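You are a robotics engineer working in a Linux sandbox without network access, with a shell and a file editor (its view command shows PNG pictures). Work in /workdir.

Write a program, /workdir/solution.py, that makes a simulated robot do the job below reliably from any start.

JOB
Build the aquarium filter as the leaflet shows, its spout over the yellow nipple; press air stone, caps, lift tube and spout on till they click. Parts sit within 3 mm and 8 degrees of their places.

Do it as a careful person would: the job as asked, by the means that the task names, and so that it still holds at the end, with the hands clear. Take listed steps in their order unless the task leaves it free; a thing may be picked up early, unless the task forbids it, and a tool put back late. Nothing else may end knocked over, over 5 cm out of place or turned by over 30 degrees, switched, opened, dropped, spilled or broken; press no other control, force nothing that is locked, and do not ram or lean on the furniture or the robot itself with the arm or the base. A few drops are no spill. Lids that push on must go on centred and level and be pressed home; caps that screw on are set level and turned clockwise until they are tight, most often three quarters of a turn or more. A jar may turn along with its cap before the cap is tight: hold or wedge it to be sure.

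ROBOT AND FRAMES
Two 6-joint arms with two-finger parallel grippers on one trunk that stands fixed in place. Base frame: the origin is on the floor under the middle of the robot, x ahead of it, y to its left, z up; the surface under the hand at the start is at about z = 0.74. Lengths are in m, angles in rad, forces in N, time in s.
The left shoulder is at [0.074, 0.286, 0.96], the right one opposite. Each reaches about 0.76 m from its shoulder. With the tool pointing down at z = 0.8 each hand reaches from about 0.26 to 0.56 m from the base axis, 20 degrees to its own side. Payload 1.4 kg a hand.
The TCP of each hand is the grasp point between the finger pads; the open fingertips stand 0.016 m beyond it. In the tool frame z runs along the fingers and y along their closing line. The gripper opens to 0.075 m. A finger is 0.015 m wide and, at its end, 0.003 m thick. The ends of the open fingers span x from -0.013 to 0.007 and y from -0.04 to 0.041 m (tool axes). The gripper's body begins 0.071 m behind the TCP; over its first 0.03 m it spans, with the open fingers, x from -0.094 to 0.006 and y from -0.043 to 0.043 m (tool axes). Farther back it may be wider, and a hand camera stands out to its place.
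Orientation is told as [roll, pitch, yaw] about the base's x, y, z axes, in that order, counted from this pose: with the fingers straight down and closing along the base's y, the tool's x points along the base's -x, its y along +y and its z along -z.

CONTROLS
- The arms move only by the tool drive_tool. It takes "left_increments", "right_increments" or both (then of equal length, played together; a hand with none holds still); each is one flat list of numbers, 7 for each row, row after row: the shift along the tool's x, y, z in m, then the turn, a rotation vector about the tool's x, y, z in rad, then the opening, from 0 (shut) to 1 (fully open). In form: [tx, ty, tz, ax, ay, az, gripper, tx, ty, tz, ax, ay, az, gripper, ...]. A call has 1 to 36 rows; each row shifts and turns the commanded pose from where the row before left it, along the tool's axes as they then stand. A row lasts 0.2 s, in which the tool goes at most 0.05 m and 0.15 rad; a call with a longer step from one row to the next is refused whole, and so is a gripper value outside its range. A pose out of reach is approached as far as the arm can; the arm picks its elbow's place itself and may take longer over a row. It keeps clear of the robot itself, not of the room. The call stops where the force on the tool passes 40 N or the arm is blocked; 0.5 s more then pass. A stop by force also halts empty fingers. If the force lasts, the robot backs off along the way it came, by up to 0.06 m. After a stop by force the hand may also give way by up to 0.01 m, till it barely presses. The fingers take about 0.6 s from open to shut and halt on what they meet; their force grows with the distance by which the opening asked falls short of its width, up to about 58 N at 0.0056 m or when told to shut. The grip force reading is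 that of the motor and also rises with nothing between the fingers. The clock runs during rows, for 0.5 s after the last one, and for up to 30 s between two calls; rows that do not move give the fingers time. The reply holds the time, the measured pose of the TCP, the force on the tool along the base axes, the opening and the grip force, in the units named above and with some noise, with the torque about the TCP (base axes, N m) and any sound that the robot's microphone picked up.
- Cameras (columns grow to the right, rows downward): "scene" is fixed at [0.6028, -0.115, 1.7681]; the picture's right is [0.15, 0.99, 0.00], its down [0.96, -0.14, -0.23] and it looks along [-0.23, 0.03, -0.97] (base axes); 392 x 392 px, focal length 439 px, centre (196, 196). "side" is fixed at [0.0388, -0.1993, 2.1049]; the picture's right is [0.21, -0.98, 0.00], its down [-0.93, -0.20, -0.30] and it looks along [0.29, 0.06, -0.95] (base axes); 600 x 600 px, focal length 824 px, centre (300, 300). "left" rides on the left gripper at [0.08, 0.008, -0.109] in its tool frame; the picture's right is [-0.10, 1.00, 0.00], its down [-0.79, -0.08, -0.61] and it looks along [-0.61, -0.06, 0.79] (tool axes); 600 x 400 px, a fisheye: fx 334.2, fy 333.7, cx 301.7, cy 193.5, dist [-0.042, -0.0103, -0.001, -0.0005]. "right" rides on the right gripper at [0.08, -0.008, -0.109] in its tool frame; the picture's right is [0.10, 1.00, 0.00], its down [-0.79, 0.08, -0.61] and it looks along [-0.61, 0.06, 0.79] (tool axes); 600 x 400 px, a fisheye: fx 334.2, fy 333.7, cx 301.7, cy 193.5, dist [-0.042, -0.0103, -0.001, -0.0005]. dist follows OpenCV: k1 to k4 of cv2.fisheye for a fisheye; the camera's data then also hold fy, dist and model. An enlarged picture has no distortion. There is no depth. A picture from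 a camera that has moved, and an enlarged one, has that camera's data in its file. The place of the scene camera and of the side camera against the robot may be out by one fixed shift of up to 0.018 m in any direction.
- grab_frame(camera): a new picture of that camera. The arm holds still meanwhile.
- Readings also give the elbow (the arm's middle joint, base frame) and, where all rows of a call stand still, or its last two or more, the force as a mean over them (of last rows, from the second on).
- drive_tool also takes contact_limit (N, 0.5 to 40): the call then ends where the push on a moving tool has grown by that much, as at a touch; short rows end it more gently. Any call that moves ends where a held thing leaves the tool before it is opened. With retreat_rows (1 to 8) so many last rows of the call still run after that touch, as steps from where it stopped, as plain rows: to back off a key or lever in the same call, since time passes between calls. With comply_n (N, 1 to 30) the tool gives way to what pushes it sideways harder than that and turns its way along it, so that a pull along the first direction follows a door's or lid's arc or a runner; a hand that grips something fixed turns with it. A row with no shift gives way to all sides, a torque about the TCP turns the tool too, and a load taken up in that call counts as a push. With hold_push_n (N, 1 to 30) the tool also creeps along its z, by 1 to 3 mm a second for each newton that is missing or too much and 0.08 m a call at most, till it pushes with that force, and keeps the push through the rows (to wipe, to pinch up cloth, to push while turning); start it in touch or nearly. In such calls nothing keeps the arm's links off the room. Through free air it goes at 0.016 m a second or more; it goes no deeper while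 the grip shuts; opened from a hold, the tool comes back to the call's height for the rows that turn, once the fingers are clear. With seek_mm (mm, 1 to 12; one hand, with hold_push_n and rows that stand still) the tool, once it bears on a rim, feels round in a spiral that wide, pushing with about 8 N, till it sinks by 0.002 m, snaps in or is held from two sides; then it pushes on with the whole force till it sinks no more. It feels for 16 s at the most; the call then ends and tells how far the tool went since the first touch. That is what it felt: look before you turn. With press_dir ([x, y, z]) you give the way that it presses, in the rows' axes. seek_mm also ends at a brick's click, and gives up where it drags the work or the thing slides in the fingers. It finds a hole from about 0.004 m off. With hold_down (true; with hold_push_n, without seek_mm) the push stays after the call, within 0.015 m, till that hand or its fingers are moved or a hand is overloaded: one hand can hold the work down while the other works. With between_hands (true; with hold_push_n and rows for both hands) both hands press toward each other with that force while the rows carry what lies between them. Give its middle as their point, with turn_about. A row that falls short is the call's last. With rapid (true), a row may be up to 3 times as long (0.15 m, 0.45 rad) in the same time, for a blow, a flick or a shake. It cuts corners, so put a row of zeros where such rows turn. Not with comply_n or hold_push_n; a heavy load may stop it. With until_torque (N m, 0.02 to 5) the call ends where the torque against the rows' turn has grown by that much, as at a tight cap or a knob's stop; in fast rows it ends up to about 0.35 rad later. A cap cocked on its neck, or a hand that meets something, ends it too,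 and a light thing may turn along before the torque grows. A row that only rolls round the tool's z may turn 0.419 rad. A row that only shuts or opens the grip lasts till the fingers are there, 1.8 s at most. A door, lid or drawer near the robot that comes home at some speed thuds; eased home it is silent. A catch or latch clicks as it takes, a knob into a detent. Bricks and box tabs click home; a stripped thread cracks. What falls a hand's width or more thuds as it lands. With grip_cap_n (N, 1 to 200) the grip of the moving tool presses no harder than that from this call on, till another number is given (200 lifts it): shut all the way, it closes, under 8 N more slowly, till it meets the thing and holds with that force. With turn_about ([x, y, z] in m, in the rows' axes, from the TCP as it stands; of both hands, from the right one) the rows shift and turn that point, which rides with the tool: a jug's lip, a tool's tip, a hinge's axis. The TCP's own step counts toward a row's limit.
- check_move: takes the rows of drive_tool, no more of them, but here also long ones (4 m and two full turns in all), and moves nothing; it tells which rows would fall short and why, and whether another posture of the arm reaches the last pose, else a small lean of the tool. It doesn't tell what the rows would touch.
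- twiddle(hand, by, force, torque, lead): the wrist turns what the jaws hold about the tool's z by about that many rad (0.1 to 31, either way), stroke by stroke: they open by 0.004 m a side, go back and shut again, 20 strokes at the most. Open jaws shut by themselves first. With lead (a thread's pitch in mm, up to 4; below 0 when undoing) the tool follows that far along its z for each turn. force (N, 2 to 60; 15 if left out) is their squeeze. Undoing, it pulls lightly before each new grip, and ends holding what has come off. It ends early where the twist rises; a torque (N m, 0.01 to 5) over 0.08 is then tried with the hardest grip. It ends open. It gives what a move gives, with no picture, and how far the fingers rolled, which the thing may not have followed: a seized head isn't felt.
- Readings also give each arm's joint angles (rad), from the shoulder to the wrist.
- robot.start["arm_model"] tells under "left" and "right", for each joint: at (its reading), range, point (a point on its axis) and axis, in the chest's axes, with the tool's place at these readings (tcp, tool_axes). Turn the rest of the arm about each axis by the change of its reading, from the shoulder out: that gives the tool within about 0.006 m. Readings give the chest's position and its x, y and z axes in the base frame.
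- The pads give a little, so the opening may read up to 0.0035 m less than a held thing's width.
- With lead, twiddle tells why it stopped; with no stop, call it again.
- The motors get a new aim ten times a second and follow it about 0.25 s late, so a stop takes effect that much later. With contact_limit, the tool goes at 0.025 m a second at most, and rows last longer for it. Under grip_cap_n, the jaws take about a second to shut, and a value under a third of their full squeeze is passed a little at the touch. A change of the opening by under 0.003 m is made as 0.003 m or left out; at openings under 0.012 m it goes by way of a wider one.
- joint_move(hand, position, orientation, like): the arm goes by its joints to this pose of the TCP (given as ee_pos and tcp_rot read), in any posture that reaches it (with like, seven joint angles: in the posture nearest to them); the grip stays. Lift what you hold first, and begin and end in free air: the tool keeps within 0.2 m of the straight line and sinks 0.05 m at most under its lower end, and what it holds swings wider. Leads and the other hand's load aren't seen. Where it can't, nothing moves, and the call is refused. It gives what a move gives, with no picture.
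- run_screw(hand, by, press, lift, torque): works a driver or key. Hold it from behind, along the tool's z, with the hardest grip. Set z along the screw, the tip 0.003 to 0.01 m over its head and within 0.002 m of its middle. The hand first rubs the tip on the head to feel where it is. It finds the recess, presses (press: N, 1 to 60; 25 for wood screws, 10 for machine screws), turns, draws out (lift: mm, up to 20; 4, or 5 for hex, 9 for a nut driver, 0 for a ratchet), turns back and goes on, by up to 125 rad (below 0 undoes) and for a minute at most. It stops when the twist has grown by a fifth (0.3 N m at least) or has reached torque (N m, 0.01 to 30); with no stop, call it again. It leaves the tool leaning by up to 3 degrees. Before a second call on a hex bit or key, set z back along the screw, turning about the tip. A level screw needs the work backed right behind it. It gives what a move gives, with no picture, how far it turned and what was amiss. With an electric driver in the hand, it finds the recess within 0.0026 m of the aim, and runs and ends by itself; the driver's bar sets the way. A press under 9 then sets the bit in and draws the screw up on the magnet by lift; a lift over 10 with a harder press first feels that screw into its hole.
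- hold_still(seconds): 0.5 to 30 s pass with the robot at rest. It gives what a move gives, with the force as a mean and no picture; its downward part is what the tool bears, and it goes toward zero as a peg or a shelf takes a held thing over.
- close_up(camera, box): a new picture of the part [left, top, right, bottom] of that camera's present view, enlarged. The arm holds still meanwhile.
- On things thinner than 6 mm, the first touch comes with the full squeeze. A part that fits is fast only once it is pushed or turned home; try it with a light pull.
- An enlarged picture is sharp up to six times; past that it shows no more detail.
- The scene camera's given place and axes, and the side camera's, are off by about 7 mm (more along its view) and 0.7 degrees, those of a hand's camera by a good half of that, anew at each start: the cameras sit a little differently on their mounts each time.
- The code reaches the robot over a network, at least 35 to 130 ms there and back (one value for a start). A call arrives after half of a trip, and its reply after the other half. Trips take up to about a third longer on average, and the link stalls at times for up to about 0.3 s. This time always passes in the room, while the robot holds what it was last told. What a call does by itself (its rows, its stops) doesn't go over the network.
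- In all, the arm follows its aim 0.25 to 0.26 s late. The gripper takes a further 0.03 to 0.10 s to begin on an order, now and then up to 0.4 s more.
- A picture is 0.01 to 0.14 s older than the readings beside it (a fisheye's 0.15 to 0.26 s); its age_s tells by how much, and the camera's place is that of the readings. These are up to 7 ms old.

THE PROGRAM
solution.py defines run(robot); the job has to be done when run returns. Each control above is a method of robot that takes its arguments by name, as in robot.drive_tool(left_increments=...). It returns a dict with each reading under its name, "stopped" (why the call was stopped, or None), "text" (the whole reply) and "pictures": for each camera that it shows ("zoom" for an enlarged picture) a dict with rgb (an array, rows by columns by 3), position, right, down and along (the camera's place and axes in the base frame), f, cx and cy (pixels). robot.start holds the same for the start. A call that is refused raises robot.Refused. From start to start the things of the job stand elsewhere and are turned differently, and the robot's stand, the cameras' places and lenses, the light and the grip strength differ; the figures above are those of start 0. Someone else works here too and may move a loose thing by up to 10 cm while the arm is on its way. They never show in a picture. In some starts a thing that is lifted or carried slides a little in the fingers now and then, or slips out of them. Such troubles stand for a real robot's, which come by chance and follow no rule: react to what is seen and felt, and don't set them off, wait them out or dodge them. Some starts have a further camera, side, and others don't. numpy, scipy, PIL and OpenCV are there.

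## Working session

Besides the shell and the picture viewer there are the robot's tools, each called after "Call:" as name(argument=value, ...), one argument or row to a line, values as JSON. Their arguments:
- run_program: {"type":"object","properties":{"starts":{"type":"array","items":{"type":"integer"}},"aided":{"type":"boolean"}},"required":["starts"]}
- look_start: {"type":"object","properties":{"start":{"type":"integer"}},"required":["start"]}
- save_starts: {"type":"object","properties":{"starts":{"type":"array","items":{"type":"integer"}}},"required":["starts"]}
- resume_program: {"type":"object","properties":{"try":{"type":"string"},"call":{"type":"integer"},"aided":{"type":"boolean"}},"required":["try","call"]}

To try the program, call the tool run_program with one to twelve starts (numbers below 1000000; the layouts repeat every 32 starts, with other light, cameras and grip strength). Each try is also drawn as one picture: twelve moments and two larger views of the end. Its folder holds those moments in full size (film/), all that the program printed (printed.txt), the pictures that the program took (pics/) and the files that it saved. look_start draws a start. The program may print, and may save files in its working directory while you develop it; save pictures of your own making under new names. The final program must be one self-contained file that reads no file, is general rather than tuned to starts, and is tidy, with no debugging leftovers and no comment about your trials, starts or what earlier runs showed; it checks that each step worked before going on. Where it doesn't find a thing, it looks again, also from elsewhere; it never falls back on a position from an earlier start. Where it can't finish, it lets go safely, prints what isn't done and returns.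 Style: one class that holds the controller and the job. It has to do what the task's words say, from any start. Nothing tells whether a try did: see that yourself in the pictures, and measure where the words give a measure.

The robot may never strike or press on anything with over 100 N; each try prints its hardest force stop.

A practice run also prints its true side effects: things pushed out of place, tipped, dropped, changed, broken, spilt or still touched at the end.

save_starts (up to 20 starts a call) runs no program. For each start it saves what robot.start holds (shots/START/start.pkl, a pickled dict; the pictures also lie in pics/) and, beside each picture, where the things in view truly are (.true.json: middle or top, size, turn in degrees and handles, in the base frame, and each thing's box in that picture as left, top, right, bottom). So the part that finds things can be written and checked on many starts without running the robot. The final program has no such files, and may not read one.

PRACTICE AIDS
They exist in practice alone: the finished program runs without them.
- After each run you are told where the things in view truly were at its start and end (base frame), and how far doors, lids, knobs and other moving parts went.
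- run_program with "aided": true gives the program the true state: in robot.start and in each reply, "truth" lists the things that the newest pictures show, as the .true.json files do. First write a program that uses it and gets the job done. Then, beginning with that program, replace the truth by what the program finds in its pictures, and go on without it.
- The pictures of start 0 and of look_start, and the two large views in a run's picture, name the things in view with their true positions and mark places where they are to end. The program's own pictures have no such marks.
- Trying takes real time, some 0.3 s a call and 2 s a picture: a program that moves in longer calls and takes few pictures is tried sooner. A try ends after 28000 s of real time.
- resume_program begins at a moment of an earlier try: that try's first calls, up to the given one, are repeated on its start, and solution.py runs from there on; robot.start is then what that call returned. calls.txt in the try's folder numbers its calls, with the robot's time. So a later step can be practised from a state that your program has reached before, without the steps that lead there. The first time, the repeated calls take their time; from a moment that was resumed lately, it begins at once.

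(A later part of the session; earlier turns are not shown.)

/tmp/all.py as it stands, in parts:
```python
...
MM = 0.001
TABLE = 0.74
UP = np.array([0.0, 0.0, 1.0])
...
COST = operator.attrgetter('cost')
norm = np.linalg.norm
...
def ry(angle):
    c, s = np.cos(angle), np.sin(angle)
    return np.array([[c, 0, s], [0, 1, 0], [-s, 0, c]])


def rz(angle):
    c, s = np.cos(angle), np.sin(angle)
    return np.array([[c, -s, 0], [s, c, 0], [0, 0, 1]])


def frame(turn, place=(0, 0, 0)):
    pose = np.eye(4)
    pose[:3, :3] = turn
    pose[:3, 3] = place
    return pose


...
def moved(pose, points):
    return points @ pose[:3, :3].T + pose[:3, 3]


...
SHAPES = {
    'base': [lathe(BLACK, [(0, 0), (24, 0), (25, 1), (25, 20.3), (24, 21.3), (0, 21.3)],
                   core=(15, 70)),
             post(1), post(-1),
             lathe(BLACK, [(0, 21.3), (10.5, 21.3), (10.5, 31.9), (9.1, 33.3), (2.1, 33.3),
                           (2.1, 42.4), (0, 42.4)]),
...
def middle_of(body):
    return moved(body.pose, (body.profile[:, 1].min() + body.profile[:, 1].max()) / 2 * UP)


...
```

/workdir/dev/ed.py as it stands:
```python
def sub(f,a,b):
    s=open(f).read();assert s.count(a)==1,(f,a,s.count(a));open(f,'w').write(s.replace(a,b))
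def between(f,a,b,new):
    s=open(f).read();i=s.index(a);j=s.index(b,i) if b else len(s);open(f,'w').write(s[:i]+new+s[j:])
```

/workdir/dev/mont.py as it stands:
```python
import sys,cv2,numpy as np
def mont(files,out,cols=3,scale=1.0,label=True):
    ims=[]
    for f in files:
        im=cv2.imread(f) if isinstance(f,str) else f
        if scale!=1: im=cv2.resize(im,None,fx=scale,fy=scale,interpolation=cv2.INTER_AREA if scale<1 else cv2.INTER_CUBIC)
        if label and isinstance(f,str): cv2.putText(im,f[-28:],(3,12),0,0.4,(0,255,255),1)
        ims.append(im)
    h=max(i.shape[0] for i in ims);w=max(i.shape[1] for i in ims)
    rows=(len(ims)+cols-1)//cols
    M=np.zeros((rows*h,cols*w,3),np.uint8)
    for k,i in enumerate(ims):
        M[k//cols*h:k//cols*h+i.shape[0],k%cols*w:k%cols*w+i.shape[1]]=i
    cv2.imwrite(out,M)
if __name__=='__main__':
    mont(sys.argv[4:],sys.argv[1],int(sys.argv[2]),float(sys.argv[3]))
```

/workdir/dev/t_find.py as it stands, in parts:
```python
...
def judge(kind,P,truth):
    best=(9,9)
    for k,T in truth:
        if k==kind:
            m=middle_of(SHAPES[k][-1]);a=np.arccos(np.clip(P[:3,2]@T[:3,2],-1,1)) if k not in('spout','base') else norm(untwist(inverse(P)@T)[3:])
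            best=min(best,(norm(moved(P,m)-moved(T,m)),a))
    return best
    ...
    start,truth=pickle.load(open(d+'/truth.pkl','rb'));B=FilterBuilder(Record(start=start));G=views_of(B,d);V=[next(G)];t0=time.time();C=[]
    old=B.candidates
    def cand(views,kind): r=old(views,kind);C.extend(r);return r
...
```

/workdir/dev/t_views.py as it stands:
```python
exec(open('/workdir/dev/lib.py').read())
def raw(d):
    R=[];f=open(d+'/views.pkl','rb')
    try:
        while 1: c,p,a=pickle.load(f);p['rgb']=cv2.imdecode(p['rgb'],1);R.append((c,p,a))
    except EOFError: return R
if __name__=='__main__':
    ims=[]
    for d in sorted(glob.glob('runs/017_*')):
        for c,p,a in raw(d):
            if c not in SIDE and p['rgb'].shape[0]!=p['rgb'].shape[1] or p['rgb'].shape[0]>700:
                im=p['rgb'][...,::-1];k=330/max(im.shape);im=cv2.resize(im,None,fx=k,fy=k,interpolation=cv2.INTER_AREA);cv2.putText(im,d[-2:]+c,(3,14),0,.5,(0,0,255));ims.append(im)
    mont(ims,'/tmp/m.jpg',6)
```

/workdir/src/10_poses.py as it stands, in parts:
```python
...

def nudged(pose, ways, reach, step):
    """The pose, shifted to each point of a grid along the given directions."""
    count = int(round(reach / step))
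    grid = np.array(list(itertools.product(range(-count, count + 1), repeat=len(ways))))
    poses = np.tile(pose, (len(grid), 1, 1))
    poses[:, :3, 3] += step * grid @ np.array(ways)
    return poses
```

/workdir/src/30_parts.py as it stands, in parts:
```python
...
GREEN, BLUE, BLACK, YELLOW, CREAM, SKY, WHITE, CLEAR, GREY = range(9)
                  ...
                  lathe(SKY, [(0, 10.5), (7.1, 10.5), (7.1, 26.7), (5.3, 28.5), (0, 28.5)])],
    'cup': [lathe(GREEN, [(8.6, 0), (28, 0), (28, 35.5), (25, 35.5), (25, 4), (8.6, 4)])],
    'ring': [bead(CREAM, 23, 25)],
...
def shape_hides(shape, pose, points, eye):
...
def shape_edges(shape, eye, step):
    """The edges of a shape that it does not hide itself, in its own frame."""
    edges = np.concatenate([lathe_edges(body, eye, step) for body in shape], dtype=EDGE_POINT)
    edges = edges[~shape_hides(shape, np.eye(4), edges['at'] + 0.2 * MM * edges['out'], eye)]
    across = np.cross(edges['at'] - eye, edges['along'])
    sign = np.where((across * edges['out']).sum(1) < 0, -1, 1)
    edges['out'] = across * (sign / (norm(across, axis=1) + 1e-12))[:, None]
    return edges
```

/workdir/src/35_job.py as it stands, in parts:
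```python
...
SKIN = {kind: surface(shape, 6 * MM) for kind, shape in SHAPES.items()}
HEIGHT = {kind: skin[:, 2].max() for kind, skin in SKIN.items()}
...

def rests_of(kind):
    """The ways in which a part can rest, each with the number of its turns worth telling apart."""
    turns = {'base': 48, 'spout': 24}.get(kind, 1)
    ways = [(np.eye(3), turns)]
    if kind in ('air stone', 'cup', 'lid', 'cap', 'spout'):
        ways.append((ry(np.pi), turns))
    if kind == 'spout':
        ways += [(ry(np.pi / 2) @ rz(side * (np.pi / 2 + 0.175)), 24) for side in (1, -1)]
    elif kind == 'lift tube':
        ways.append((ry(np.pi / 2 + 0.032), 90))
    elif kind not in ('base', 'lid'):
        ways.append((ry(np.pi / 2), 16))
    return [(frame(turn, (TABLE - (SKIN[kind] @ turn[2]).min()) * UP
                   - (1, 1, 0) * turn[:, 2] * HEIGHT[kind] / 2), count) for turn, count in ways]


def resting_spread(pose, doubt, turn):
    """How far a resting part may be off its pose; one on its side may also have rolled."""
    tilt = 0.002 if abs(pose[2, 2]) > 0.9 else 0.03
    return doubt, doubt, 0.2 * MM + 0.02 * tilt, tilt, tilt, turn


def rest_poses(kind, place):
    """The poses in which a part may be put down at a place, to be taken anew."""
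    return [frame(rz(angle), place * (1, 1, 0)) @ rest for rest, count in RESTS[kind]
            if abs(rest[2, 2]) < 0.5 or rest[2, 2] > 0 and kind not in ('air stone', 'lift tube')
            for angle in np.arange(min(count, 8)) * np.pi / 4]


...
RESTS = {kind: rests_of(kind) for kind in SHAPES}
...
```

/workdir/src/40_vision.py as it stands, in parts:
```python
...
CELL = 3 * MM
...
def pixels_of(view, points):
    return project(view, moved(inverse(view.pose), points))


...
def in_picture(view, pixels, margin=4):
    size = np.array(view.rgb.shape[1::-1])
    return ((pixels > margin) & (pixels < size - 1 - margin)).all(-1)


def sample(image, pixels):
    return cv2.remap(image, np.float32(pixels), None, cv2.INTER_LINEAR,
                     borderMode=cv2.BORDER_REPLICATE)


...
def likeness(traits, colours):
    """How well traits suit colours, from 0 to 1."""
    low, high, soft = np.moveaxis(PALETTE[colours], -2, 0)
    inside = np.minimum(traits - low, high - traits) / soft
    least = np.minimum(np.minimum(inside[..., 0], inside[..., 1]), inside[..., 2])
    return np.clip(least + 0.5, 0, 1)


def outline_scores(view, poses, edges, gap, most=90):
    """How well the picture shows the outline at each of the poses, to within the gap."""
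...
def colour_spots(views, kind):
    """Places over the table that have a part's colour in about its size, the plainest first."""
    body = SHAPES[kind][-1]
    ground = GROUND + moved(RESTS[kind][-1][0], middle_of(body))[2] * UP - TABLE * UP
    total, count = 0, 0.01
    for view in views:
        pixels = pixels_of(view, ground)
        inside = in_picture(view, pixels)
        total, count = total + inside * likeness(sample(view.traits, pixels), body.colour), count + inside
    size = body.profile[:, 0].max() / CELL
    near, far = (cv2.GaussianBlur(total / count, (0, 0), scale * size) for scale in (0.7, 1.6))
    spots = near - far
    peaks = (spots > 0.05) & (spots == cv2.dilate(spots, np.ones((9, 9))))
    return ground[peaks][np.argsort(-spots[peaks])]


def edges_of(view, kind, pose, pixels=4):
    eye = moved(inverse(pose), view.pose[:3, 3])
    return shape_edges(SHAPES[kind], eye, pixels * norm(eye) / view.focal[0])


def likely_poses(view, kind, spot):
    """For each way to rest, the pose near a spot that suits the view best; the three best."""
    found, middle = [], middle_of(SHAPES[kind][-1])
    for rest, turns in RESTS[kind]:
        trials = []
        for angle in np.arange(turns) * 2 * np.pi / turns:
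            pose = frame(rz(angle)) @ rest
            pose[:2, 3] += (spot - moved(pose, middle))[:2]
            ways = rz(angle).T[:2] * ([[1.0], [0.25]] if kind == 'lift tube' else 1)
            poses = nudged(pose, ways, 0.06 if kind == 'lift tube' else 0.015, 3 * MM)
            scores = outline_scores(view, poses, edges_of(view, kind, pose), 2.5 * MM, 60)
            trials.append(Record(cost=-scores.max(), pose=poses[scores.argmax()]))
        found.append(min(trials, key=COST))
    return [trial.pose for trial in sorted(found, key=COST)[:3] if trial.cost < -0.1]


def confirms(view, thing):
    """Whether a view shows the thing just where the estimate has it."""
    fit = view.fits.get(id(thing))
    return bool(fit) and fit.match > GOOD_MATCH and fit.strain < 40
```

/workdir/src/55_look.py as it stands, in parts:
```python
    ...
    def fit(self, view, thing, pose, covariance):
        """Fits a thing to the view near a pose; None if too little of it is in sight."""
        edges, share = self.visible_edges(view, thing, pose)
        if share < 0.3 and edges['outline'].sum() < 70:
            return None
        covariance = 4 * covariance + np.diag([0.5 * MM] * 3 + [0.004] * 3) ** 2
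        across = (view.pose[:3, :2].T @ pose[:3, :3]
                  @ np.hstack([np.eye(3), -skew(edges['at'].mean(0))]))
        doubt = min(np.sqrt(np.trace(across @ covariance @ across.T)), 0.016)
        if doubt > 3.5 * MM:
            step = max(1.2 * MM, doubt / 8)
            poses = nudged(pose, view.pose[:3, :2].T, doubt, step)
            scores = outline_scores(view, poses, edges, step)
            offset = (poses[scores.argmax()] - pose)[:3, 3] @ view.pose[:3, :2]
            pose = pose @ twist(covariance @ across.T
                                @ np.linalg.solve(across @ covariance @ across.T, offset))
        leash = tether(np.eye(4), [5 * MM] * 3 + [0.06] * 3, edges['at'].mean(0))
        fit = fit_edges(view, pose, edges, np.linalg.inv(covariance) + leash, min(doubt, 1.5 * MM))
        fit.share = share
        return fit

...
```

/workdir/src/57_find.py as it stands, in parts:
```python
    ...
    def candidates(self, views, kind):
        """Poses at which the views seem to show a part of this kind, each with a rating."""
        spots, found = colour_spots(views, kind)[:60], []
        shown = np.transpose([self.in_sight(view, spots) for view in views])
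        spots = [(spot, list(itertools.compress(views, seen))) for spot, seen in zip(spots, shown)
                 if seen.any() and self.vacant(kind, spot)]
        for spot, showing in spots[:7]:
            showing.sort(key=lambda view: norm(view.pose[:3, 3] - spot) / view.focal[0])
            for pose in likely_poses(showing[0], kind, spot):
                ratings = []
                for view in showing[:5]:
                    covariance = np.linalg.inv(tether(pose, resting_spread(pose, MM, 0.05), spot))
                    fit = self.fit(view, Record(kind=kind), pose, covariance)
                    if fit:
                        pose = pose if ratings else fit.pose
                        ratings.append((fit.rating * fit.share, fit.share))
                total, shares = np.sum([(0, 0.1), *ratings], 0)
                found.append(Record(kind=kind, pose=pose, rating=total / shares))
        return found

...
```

View /tmp/m.jpg

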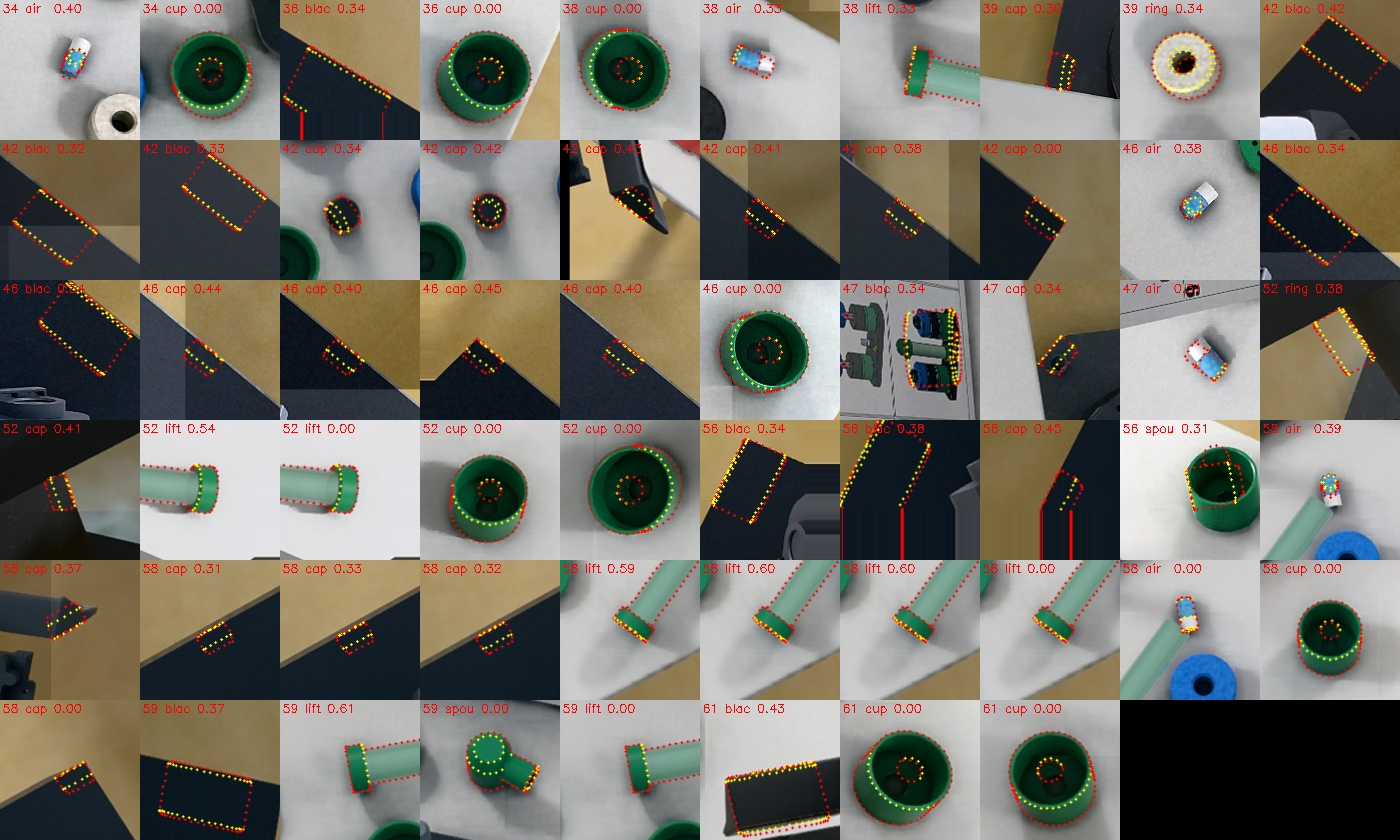

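```bash
cd /workdir && ls runs/015_start0/*.jpg | tr '\n' ' ' | cut -c1-900;  grep -E "look|CHECK" runs/015_start0/log.txt | cut -c1-200 | tail -22; python3 dev/mont.py /tmp/m.jpg 3 1 runs/012_start0/v0{55,56,62,69,70,58}.jpg
```

```text
runs/015_start0/v096.jpg runs/015_start0/v097.jpg runs/015_start0/v098.jpg runs/015_start0/v099.jpg runs/015_start0/v100.jpg runs/015_start0/v101.jpg runs/015_start0/v103.jpg runs/015_start0/v104.jpg runs/015_start0/v105.jpg runs/015_start0/v106.jpg runs/015_start0/v107.jpg runs/015_start0/v108.jpg runs/015_start0/v110.jpg runs/015_start0/v111.jpg runs/015_start0/v112.jpg runs/015_start0/v113.jpg runs/015_start0/v114.jpg runs/015_start0/v115.jpg runs/015_start0/v117.jpg runs/015_start0/v118.jpg runs/015_start0/v119.jpg runs/015_start0/v120.jpg runs/015_start0/v121.jpg runs/015_start0/v122.jpg runs/015_start0/v124.jpg runs/015_start0/v125.jpg runs/015_start0/v126.jpg runs/015_start0/v127.jpg runs/015_start0/v128.jpg runs/015_start0/v129.jpg runs/015_start0/v130.jpg runs/015_start0/v132.jpg runs/015_start0/v133.jpg runs/015_start0/v135.jpg runs/015_start0/v136.jpg runs/015_start0/v137.jpg 
[516 p143 535s] look left [-0.2 -0.  -0.1] *cap:0.29/35%/9 spou:0.72/68%/11
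[525 p144 611s] look right [ 0.2 -0.9  0.3] +lid:0.34/37%/374 +cap:0.40/100%/0 base:0.50/32%/20
[526 p145 612s] CHECKPOINT lift0
[529 p146 627s] look right [ 2.8  2.7 -1.8] 
[531 p147 629s] look right [-0.8 -0.2  0.2] lift:0.71/49%/20 spou:0.79/64%/8
[539 p148 639s] look right [-0.1 -0.5 -0.2] *lift:0.73/35%/1 spou:0.79/94%/2
[541 p149 658s] look right [-0.2 -0.8  1.2] +cap:0.46/100%/9 *lift:0.55/38%/3
[545 p150 662s] look right [-0.2 -0.4 -1.1] +cap:0.32/43%/105 *lift:0.71/35%/8
[547 p151 668s] look left [-0.   0.6 -0.3] +lid:0.28/38%/2 +cap:0.42/100%/1 +cap:0.33/95%/3 +air :0.18/46%/2 *lift:0.56/48%/1 base:0.70/32%/7
[548 p152 670s] look left [-0.5 -0.1 -0.6] +lid:0.41/38%/6 +cap:0.24/100%/4 +cap:0.28/94%/17 *lift:0.53/43%/7 base:0.50/19%/18
[560 p154 706s] look left [0.1 0.1 0.2] +cap:0.26/100%/10 +cap:0.20/46%/9 *lift:0.53/48%/9 base:0.56/19%/16
[568 p155 781s] look right [-0.1  0.7  0.5] +cap:0.47/87%/15
[569 p156 782s] CHECKPOINT spou0
[572 p157 794s] look right [ 0.1 -1.4 -0.9] 
[574 p158 797s] look right [-0.7 -1.2 -1.3] spou:0.75/100%/2
[581 p159 806s] look right [0.5 2.2 1.7] *spou:0.69/79%/0
[583 p160 817s] look right [ 0.1 -0.3 -0.4] +lift:0.49/85%/2 *spou:0.82/80%/1
[585 p161 821s] look right [-0.3  0.7 -0.1] *spou:0.67/80%/0
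[587 p162 831s] look left [ 0.3 -0.4  0.7] +cap:0.42/100%/2 +cap:0.46/38%/1 *spou:0.81/88%/3
[588 p163 833s] look left [-0.1 -0.   0.1] +cap:0.33/36%/29 +lift:0.37/24%/248 *spou:0.76/88%/26
[596 p165 867s] look left [ 0.   0.1 -0.1] *spou:0.77/87%/24
[605 p166 963s] look right [ 0.2 -0.8  0.4] +lift:0.48/58%/1
```

View /tmp/m.jpg

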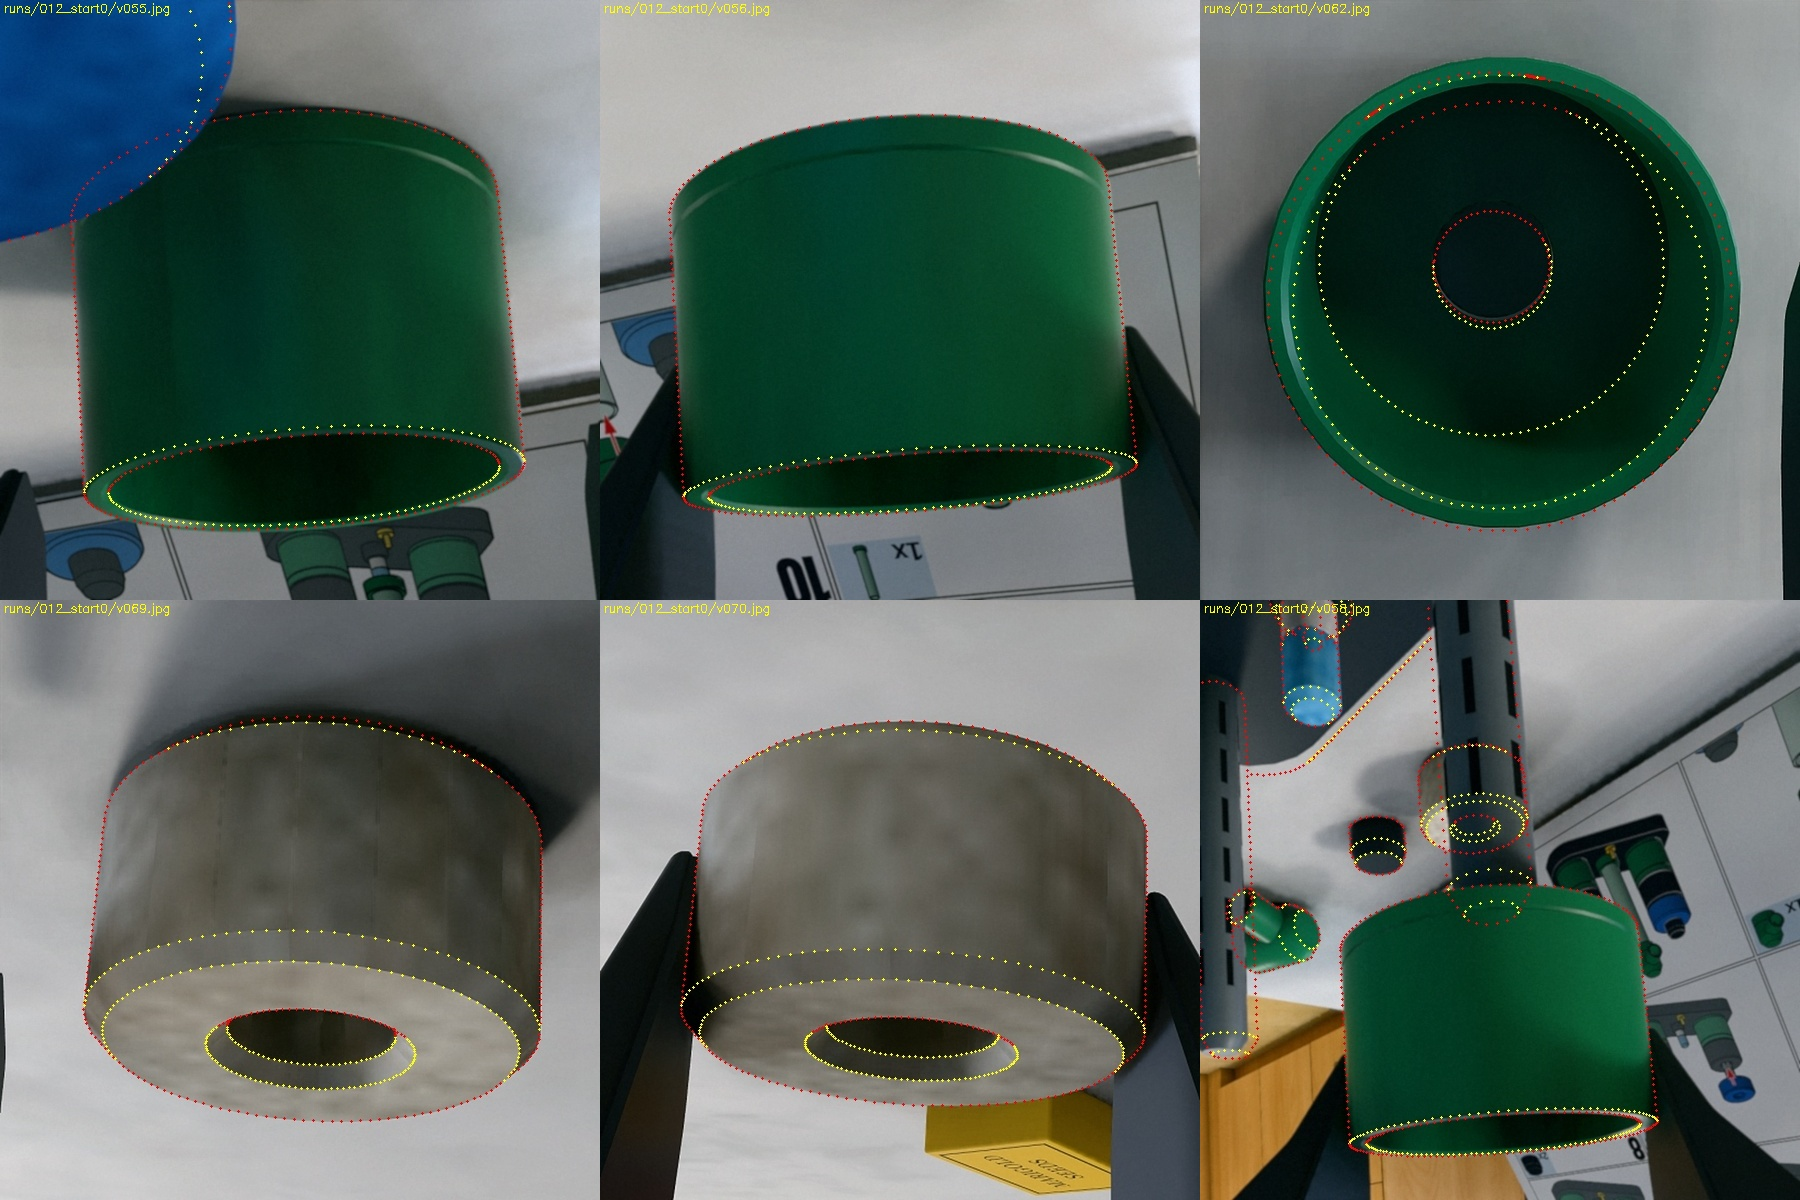

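```bash
cd /workdir && python3 dev/mont.py /tmp/m.jpg 3 1 runs/015_start0/v{143,152,163,144,101,166}.jpg
```

```text
(no output)
```

View /tmp/m.jpg

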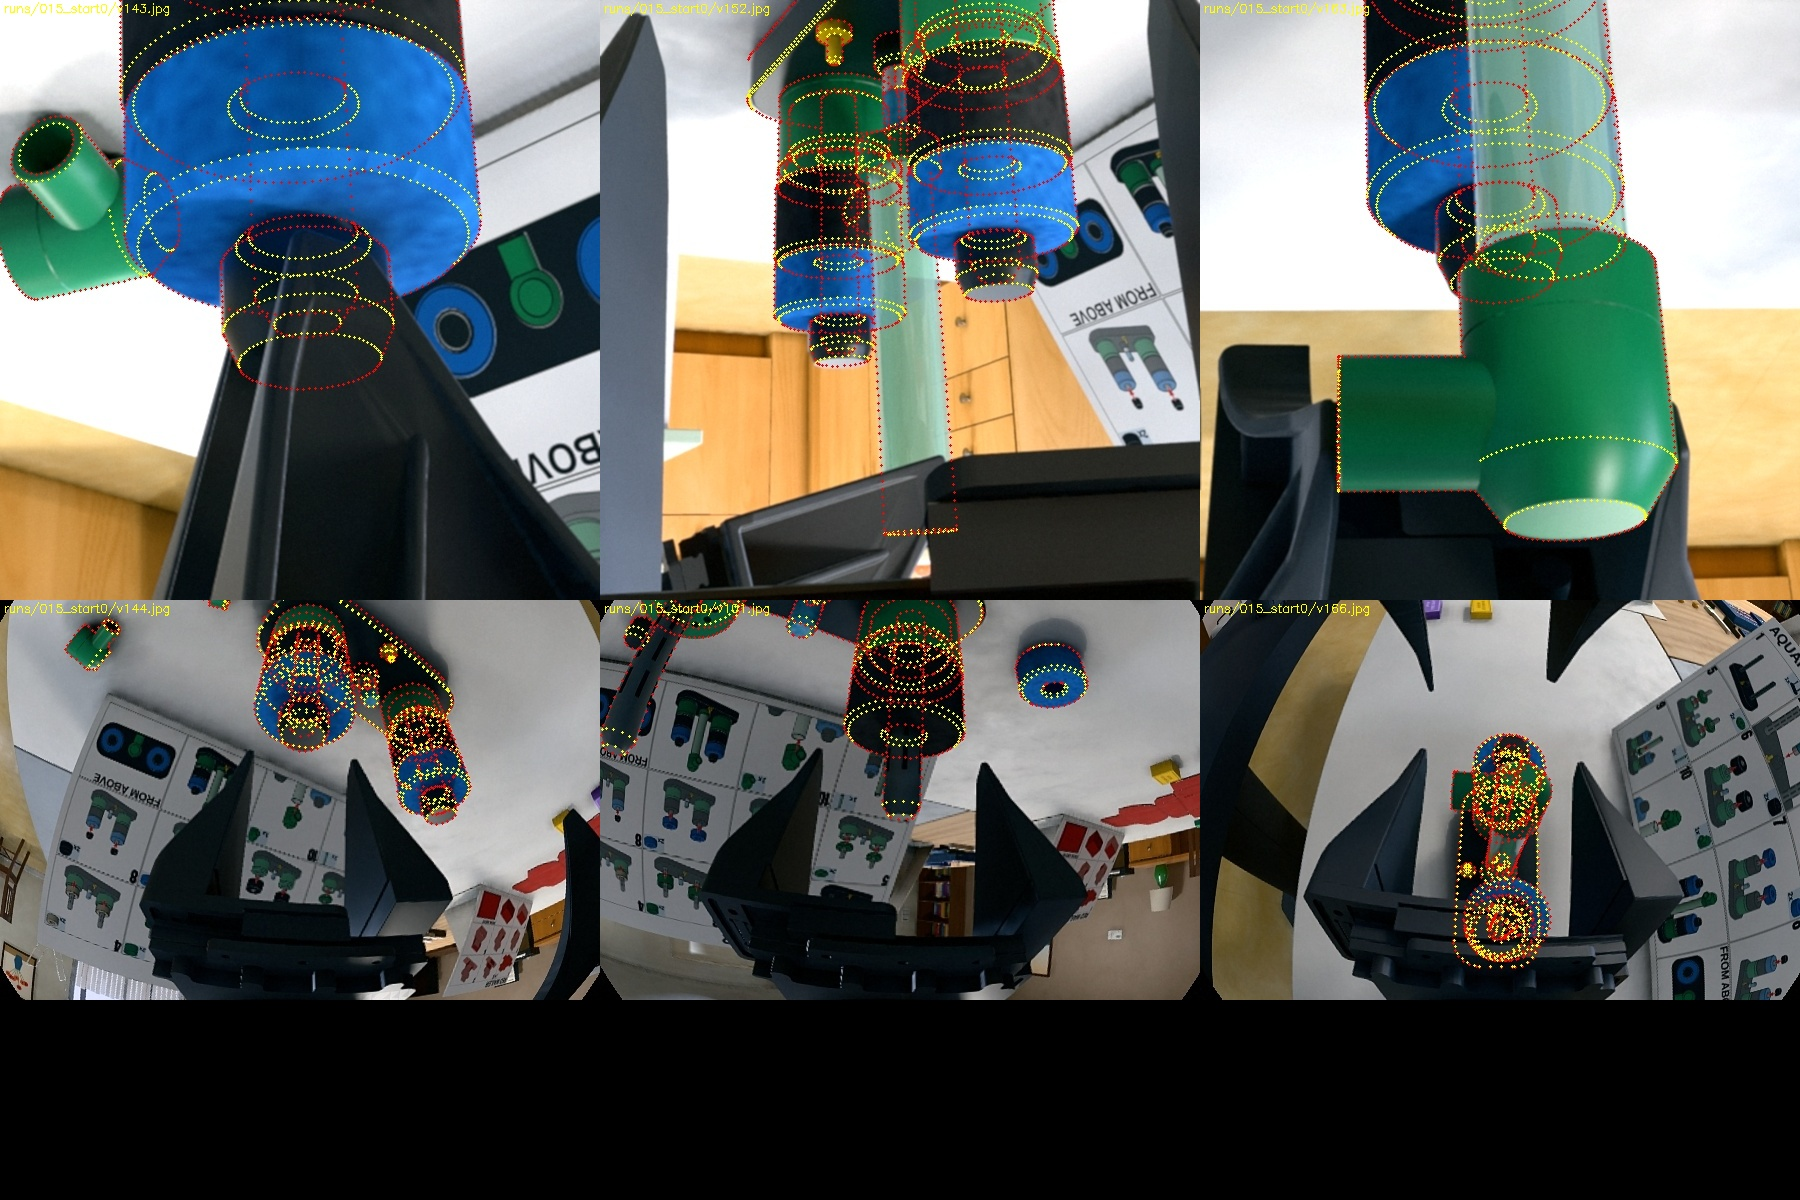

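```bash
cd /workdir && cat > /tmp/e.py <<'EOF'
exec(open('/workdir/dev/ed.py').read())
f='src/30_parts.py'
sub(f,"[(8.6, 0), (28, 0), (28, 35.5), (25, 35.5), (25, 4), (8.6, 4)])],","[(8.6, 0), (28, 0), (28, 35.5), (26, 35.5), (24.5, 34), (24.5, 4),\n                          (8.6, 4)])],")
sub(f,"""    edges['out'] = across * (sign / (norm(across, axis=1) + 1e-12))[:, None]
    return edges
""","""    edges['out'] = across * (sign / (norm(across, axis=1) + 1e-12))[:, None]
    outline = np.flatnonzero(edges['outline'])
    behind = eye + 4 * (edges['at'] + 0.6 * MM * edges['out'] - eye)[outline]
    edges['outline'][outline] = ~shape_hides(shape, np.eye(4), behind, eye)
    return edges
""")
f='src/40_vision.py'
between(f,"    total, count = 0, 0.01","    peaks =",'''    own, pale, count = 0, 0, 0.01
    for view in views:
        pixels = pixels_of(view, ground)
        inside, traits = in_picture(view, pixels), sample(view.traits, pixels)
        own += inside * likeness(traits, body.colour)
        pale += inside * likeness(traits, WHITE)
        count += inside
    size = body.profile[:, 0].max() / CELL
    near, far = (cv2.GaussianBlur(own / count, (0, 0), scale * size) for scale in (0.7, 1.6))
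    spots = (near - far) * (cv2.blur(pale / count, (45, 45)) > 0.1)
''')
sub(f,'"""For each way to rest, the pose near a spot that suits the view best; the three best."""','"""For each way to rest, the pose near a spot that suits the view best, and its likelihood."""')
sub(f,"    for rest, turns in RESTS[kind]:\n        trials","    for rest, turns, likelihood in RESTS[kind]:\n        trials")
sub(f,"pose=poses[scores.argmax()]))\n        found.append(min(trials, key=COST))\n    return [trial.pose for trial in sorted(found, key=COST)[:3] if trial.cost < -0.1]",
"pose=poses[scores.argmax()]))\n        best = min(trials, key=COST)\n        if best.cost < -0.1:\n            found.append((best.pose, likelihood))\n    return found")
f='src/35_job.py'
between(f,"def rests_of","def resting_spread",'''def rests_of(kind):
    """The ways in which a part can rest: pose, turns worth telling apart, and likelihood."""
    turns = {'base': 48, 'spout': 24}.get(kind, 1)
    slim = kind in ('air stone', 'lift tube', 'spout')
    ways = [(np.eye(3), turns, 0.9 if slim else 1)]
    if kind in ('air stone', 'cup', 'lid', 'cap', 'spout'):
        ways.append((ry(np.pi), turns, 0.9))
    if kind == 'spout':
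        ways += [(ry(np.pi / 2) @ rz(side * (np.pi / 2 + 0.175)), 24, 1) for side in (1, -1)]
    elif kind == 'lift tube':
        ways.append((ry(np.pi / 2 + 0.032), 90, 1))
    elif kind not in ('base', 'lid'):
        ways.append((ry(np.pi / 2), 16, 1 if slim else 0.85))
    return [(frame(turn, (TABLE - (SKIN[kind] @ turn[2]).min()) * UP
                   - (1, 1, 0) * turn[:, 2] * HEIGHT[kind] / 2), *rest) for turn, *rest in ways]


''')
sub(f,"for rest, count in RESTS[kind]","for rest, count, _ in RESTS[kind]")
f='src/57_find.py'
sub(f,"for pose in likely_poses","for pose, likelihood in likely_poses")
sub(f,"rating=total / shares","rating=likelihood * total / shares")
sub('dev/t_find.py',"            best=min(best,(norm(moved(P,m)-moved(T,m)),a))","            if ODD and k in('lift tube','air stone','spout'): a=abs(P[2,2]-T[2,2])\n            best=min(best,(norm(moved(P,m)-moved(T,m)),a))")
sub('dev/t_find.py',"    old=B.candidates","    ODD=int(d.split('start')[1])%32 in(20,26,27);old=B.candidates")
EOF
python3 /tmp/e.py; export OMP_NUM_THREADS=1; python3 dev/t_find.py 1 runs/017_*; tail -n +23 /tmp/a.txt
```

```text
34 13s [] [] base 51/0/0 air  54/32/40 cup 52,51/40/0 ring 52,51/21/19 lid 58,56/43/0 blac 70,57/19/12 blue 70,66/24/0 cap 71,58/56/28 lift 63,62/7/9 spou 67/28/0
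36 14s [] [] base 43/0/0 air  52/16/23 cup 62,61/49/21 ring 53,45/21/14 lid 67,63/50/0 blac 66,64/40/13 blue 73,67/23/0 cap 76,73/60/0 lift 64,63/0/10 spou 75/34/17
38 15s [] [] base 60/0/10 air  31/21/19 cup 54,54/43/0 ring 56,45/19/11 lid 62,56/46/0 blac 68,65/16/14 blue 74,63/23/0 cap 69,62/53/16 lift 56,38/0/16 spou 68/33/23
39 15s [] [] base 41/0/0 air  53/20/21 cup 60,60/46/0 ring 45,33/19/9 lid 68,61/52/0 blac 71,68/19/20 blue 78,61/19/0 cap 74,71/57/21 lift 67,66/0/8 spou 70/32/0
42 16s [] [] base 42/0/2 air  40/14/20 cup 55,55/41/0 ring 51,39/23/30 lid 61,50/44/0 blac 58,56/20/18 blue 67,62/24/0 cap 63,56/47/29 lift 56,56/0/13 spou 68/38/25
46 15s [] [] base 41/0/1 air  38/34/36 cup 63,61/49/16 ring 61,44/26/8 lid 63,61/48/0 blac 63,61/25/6 blue 74,70/27/0 cap 74,63/61/15 lift 57,57/0/16 spou 63/35/22
47 15s [] [] base 58/0/3 air  31/20/15 cup 71,62/53/0 ring 53,51/16/5 lid 69,63/51/0 blac 70,58/26/18 blue 75,65/25/0 cap 67,64/54/25 lift 64,63/0/18 spou 63/33/18
52 15s [] [] base 34/0/0 air  48/17/23 cup 46,45/37/0 ring 55,48/24/9 lid 58,53/40/0 blac 50,46/17/16 blue 61,53/24/0 cap 68,62/53/19 lift 58,57/0/11 spou 67,23/29/23
56 16s [] [] base 45/0/9 air  58/20/19 cup 61,59/49/0 ring 62,60/26/8 lid 61,54/44/0 blac 70,60/33/22 blue 71,68/36/0 cap 75,70/61/0 lift 65,65/0/14 spou 64/30/21
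58 18s [] [] base 47/0/2 air  53/29/30 cup 57,57/49/0 ring 51,46/23/20 lid 65,64/51/0 blac 70,69/22/25 blue 70,65/21/0 cap 73,58/59/0 lift 62,62/0/10 spou 62,28/26/20
59 15s [] [] base 40/0/3 air  53/15/20 cup 62,58/45/0 ring 57,44/20/8 lid 60,58/47/0 blac 66,64/23/0 blue 70,66/21/0 cap 57,55/44/0 lift 61,60/15/13 spou 58/33/19
61 17s [] [] base 38/0/15 air  47/15/20 cup 56,51/48/0 ring 57,40/23/10 lid 57,55/45/0 blac 78,72/35/37 blue 76,70/22/0 cap 68,67/54/24 lift 55,55/0/13 spou 64/29/17
20 72s air  3.3l(24,0>66) P34/12 | cap 2.9l(42,0>42) P34/12 | lift 10.0l(48,30>40) 2.1r(32,0>60) P34/18 | spou 8.1r(40,0>40) 4.1r(31,10>60) P34/23
21 74s air  5.0l(36,0>54) P34/18 | lift 5.9r(38,0>38) 2.0r(50,0>42) P34/30 | spou 6.1r(10,10>90) P34/30
22 62s air  4.7r(30,0>60) P34/12 | lift 5.4l(17,15>84) P34/23 | spou 8.3l(14,0>14) 4.2r(31,10>60) P34/23
23 72s air  6.6l(24,0>66) P34/18 | lift 2.8l(14,0>78) P34/30 | spou 6.3r(10,10>90) P34/30
24 65s air  3.3l(42,0>48) P34/12 | lift 2.1l(32,0>60) P34/23 | spou 9.1l(50,0>50) 4.3r(31,10>60) P34/23
25 61s air  3.3l(24,0>66) P34/12 | lift 2.3l(50,0>42) P34/23 | spou 8.0r(26,0>26) 4.2r(31,10>60) P34/23
28 56s air  5.3r(30,0>60) P34/6 | lift 2.3l(26,0>66) P34/18 | spou 4.7r(37,10>54) P34/18
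29 64s air  7.4l(6,0>6) 3.5l(33,0>57) P34/0 | lift 6.3r(2,0>2) 2.4r(50,0>42) P34/12 | spou 7.3r(2,0>2) 3.7r(43,10>48) P34/12
30 66s air  4.3r(24,0>66) P34/12 | lift 2.3l(50,0>42) P34/23 | spou 8.1r(50,0>50) 4.2r(31,10>60) P34/23
31 70s air  4.6l(36,0>54) P34/18 | lift 5.0l(28,0>28) 2.1r(32,0>60) P34/30 | spou 6.2l(49,10>42) 1.1l(30,0>30) P34/30
```

```bash
cd /workdir && cat > /tmp/e.py <<'EOF'
exec(open('/workdir/dev/ed.py').read())
f='src/40_vision.py'
between(f,"def likely_poses","def confirms(",'''def likely_poses(view, kind, spot):
    """For each way to rest, the poses near a spot that suit the view best, and its likelihood."""
    found, body = [], SHAPES[kind][-1]
    step = min(body.profile[:, 0].max() / 4, 3 * MM)
    for rest, turns, likelihood in RESTS[kind]:
        trials = []
        for angle in np.arange(turns) * 2 * np.pi / turns:
            pose = frame(rz(angle)) @ rest
            pose[:2, 3] += (spot - moved(pose, middle_of(body)))[:2]
            poses = nudged(pose, rz(angle).T[:2], (20 if kind == 'lift tube' else 5, 5), step)
            scores = outline_scores(view, poses, edges_of(view, kind, pose), 0.9 * step, 60)
            trials.append(Record(cost=-scores.max(), pose=poses[scores.argmax()]))
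        found += [(trial.pose, likelihood) for trial in sorted(trials, key=COST)[:3]
                  if trial.cost < -0.1]
    return found


''')
between('src/10_poses.py',"def nudged","    poses = np.tile",'''def nudged(pose, ways, counts, step):
    """The pose, shifted to each point of a grid of so many steps along the given directions."""
    grid = np.array(list(itertools.product(*(range(-count, count + 1) for count in counts))))
''')
sub('src/55_look.py',"nudged(pose, view.pose[:3, :2].T, doubt, step)","nudged(pose, view.pose[:3, :2].T, [round(doubt / step)] * 2, step)")
EOF
python3 /tmp/e.py; export OMP_NUM_THREADS=1; (python3 dev/t_find.py 1 runs/017_* > /tmp/a.txt &  python3 dev/t_find.py 2 runs/017_start{38,46,47,52} > /tmp/b.txt; wait); cat /tmp/a.txt /tmp/b.txt
```

```text
34 9s [] [] base 51,18/0/0 air  54,35/41/40 cup 52,51/40/16 ring 52,51/22/19 lid 58,56/43/0 blac 70,57/19/15 blue 70,66/24/0 cap 71,58/56/28 lift 63,63/47/12 spou 67,48/40/16
36 9s [] [] base 43,18/0/0 air  51,35/28/24 cup 62,61/49/21 ring 53,45/21/14 lid 67,63/50/0 blac 66,64/40/13 blue 73,67/23/0 cap 76,73/60/0 lift 64,64/49/10 spou 75,72/51/21
38 10s [] [] base 60,18/0/3 air  53,31/35/18 cup 54,54/43/0 ring 56,45/17/11 lid 62,56/46/0 blac 68,65/17/16 blue 74,63/23/0 cap 69,62/53/19 lift 57,57/44/16 spou 68,29/33/23
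39 8s [] [] base 40,17/0/0 air  53/30/23 cup 60,60/46/16 ring 45,33/19/9 lid 68,61/52/0 blac 71,68/20/20 blue 78,61/19/0 cap 74,71/57/26 lift 68,66/51/49 spou 70,30/43/17
42 10s [] [] base 42,16/0/0 air  64,40/26/21 cup 55,55/41/11 ring 51,39/23/30 lid 61,49/44/0 blac 58,56/21/18 blue 67,62/24/0 cap 63,56/47/32 lift 57,56/42/42 spou 68,65/39/25
46 10s [] [] base 41,24/0/2 air  55,42/37/33 cup 63,61/49/16 ring 61,44/26/8 lid 63,61/48/0 blac 63,61/25/6 blue 74,70/28/0 cap 74,63/61/14 lift 57,57/34/16 spou 64,63/37/23
47 10s [] [] base 58,15/0/5 air  37,31/23/16 cup 71,62/53/18 ring 53,51/17/6 lid 69,63/51/0 blac 70,58/26/18 blue 75,65/25/0 cap 67,64/54/25 lift 64,64/7/46 spou 63,40/34/23
52 9s [] [] base 34,17/0/0 air  48,32/18/23 cup 46,45/37/18 ring 55,48/24/9 lid 58,53/40/0 blac 50,46/18/16 blue 61,53/24/0 cap 68,62/53/22 lift 58,56/0/12 spou 68,67/29/23
56 10s [] [] base 45,20/0/5 air  58,33/41/19 cup 61,59/50/16 ring 62,60/26/12 lid 61,54/44/0 blac 70,60/33/22 blue 71,68/36/0 cap 75,70/61/0 lift 65,65/50/50 spou 64,64/32/21
58 9s [] [] base 47,23/0/0 air  54,32/29/34 cup 57,57/49/0 ring 51,46/23/20 lid 65,64/51/0 blac 70,69/23/25 blue 70,65/21/0 cap 73,58/59/0 lift 62,62/0/10 spou 62,61/28/21
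59 10s [] [] base 39,17/0/3 air  53,52/16/22 cup 62,58/45/15 ring 57,44/21/8 lid 60,58/47/0 blac 66,64/22/0 blue 70,66/22/0 cap 57,55/44/0 lift 61,61/17/13 spou 58,39/34/21
61 10s [] [('ring', array([0.008, 1.5  ]))] base 38,14/0/15 air  47,33/20/20 cup 56,51/48/0 ring 57,20/24/15 lid 57,55/45/0 blac 78,72/37/37 blue 76,70/22/0 cap 68,67/54/24 lift 55,55/39/12 spou 64,33/29/21
38 20s [] [] base 58,31/0/0 air  55,39/31/11 cup 63,57/53/0 ring 47,45/15/11 lid 73,67/49/0 blac 83,81/21/16 blue 83,77/24/0 cap 76,76/61/0 lift 59,59/0/44 spou 72,60/39/15
46 20s [] [] base 50,33/0/0 air  58,57/35/10 cup 62,62/51/2 ring 57,41/19/10 lid 71,61/41/0 blac 70,67/22/23 blue 88,86/31/0 cap 73,59/56/0 lift 57,57/0/36 spou 66,65/41/23
47 20s [] [] base 60,33/0/2 air  53/39/15 cup 68,62/54/14 ring 57,52/20/9 lid 74,68/42/0 blac 80,74/30/14 blue 83,83/14/0 cap 74,68/56/6 lift 70,70/17/44 spou 69,68/27/16
52 18s [] [] base 52,38/0/0 air  53,41/16/8 cup 64,62/53/11 ring 49,48/13/44 lid 71,60/49/0 blac 77,73/23/7 blue 86,82/16/0 cap 73,49/57/10 lift 56,56/0/12 spou 72,71/28/19
```

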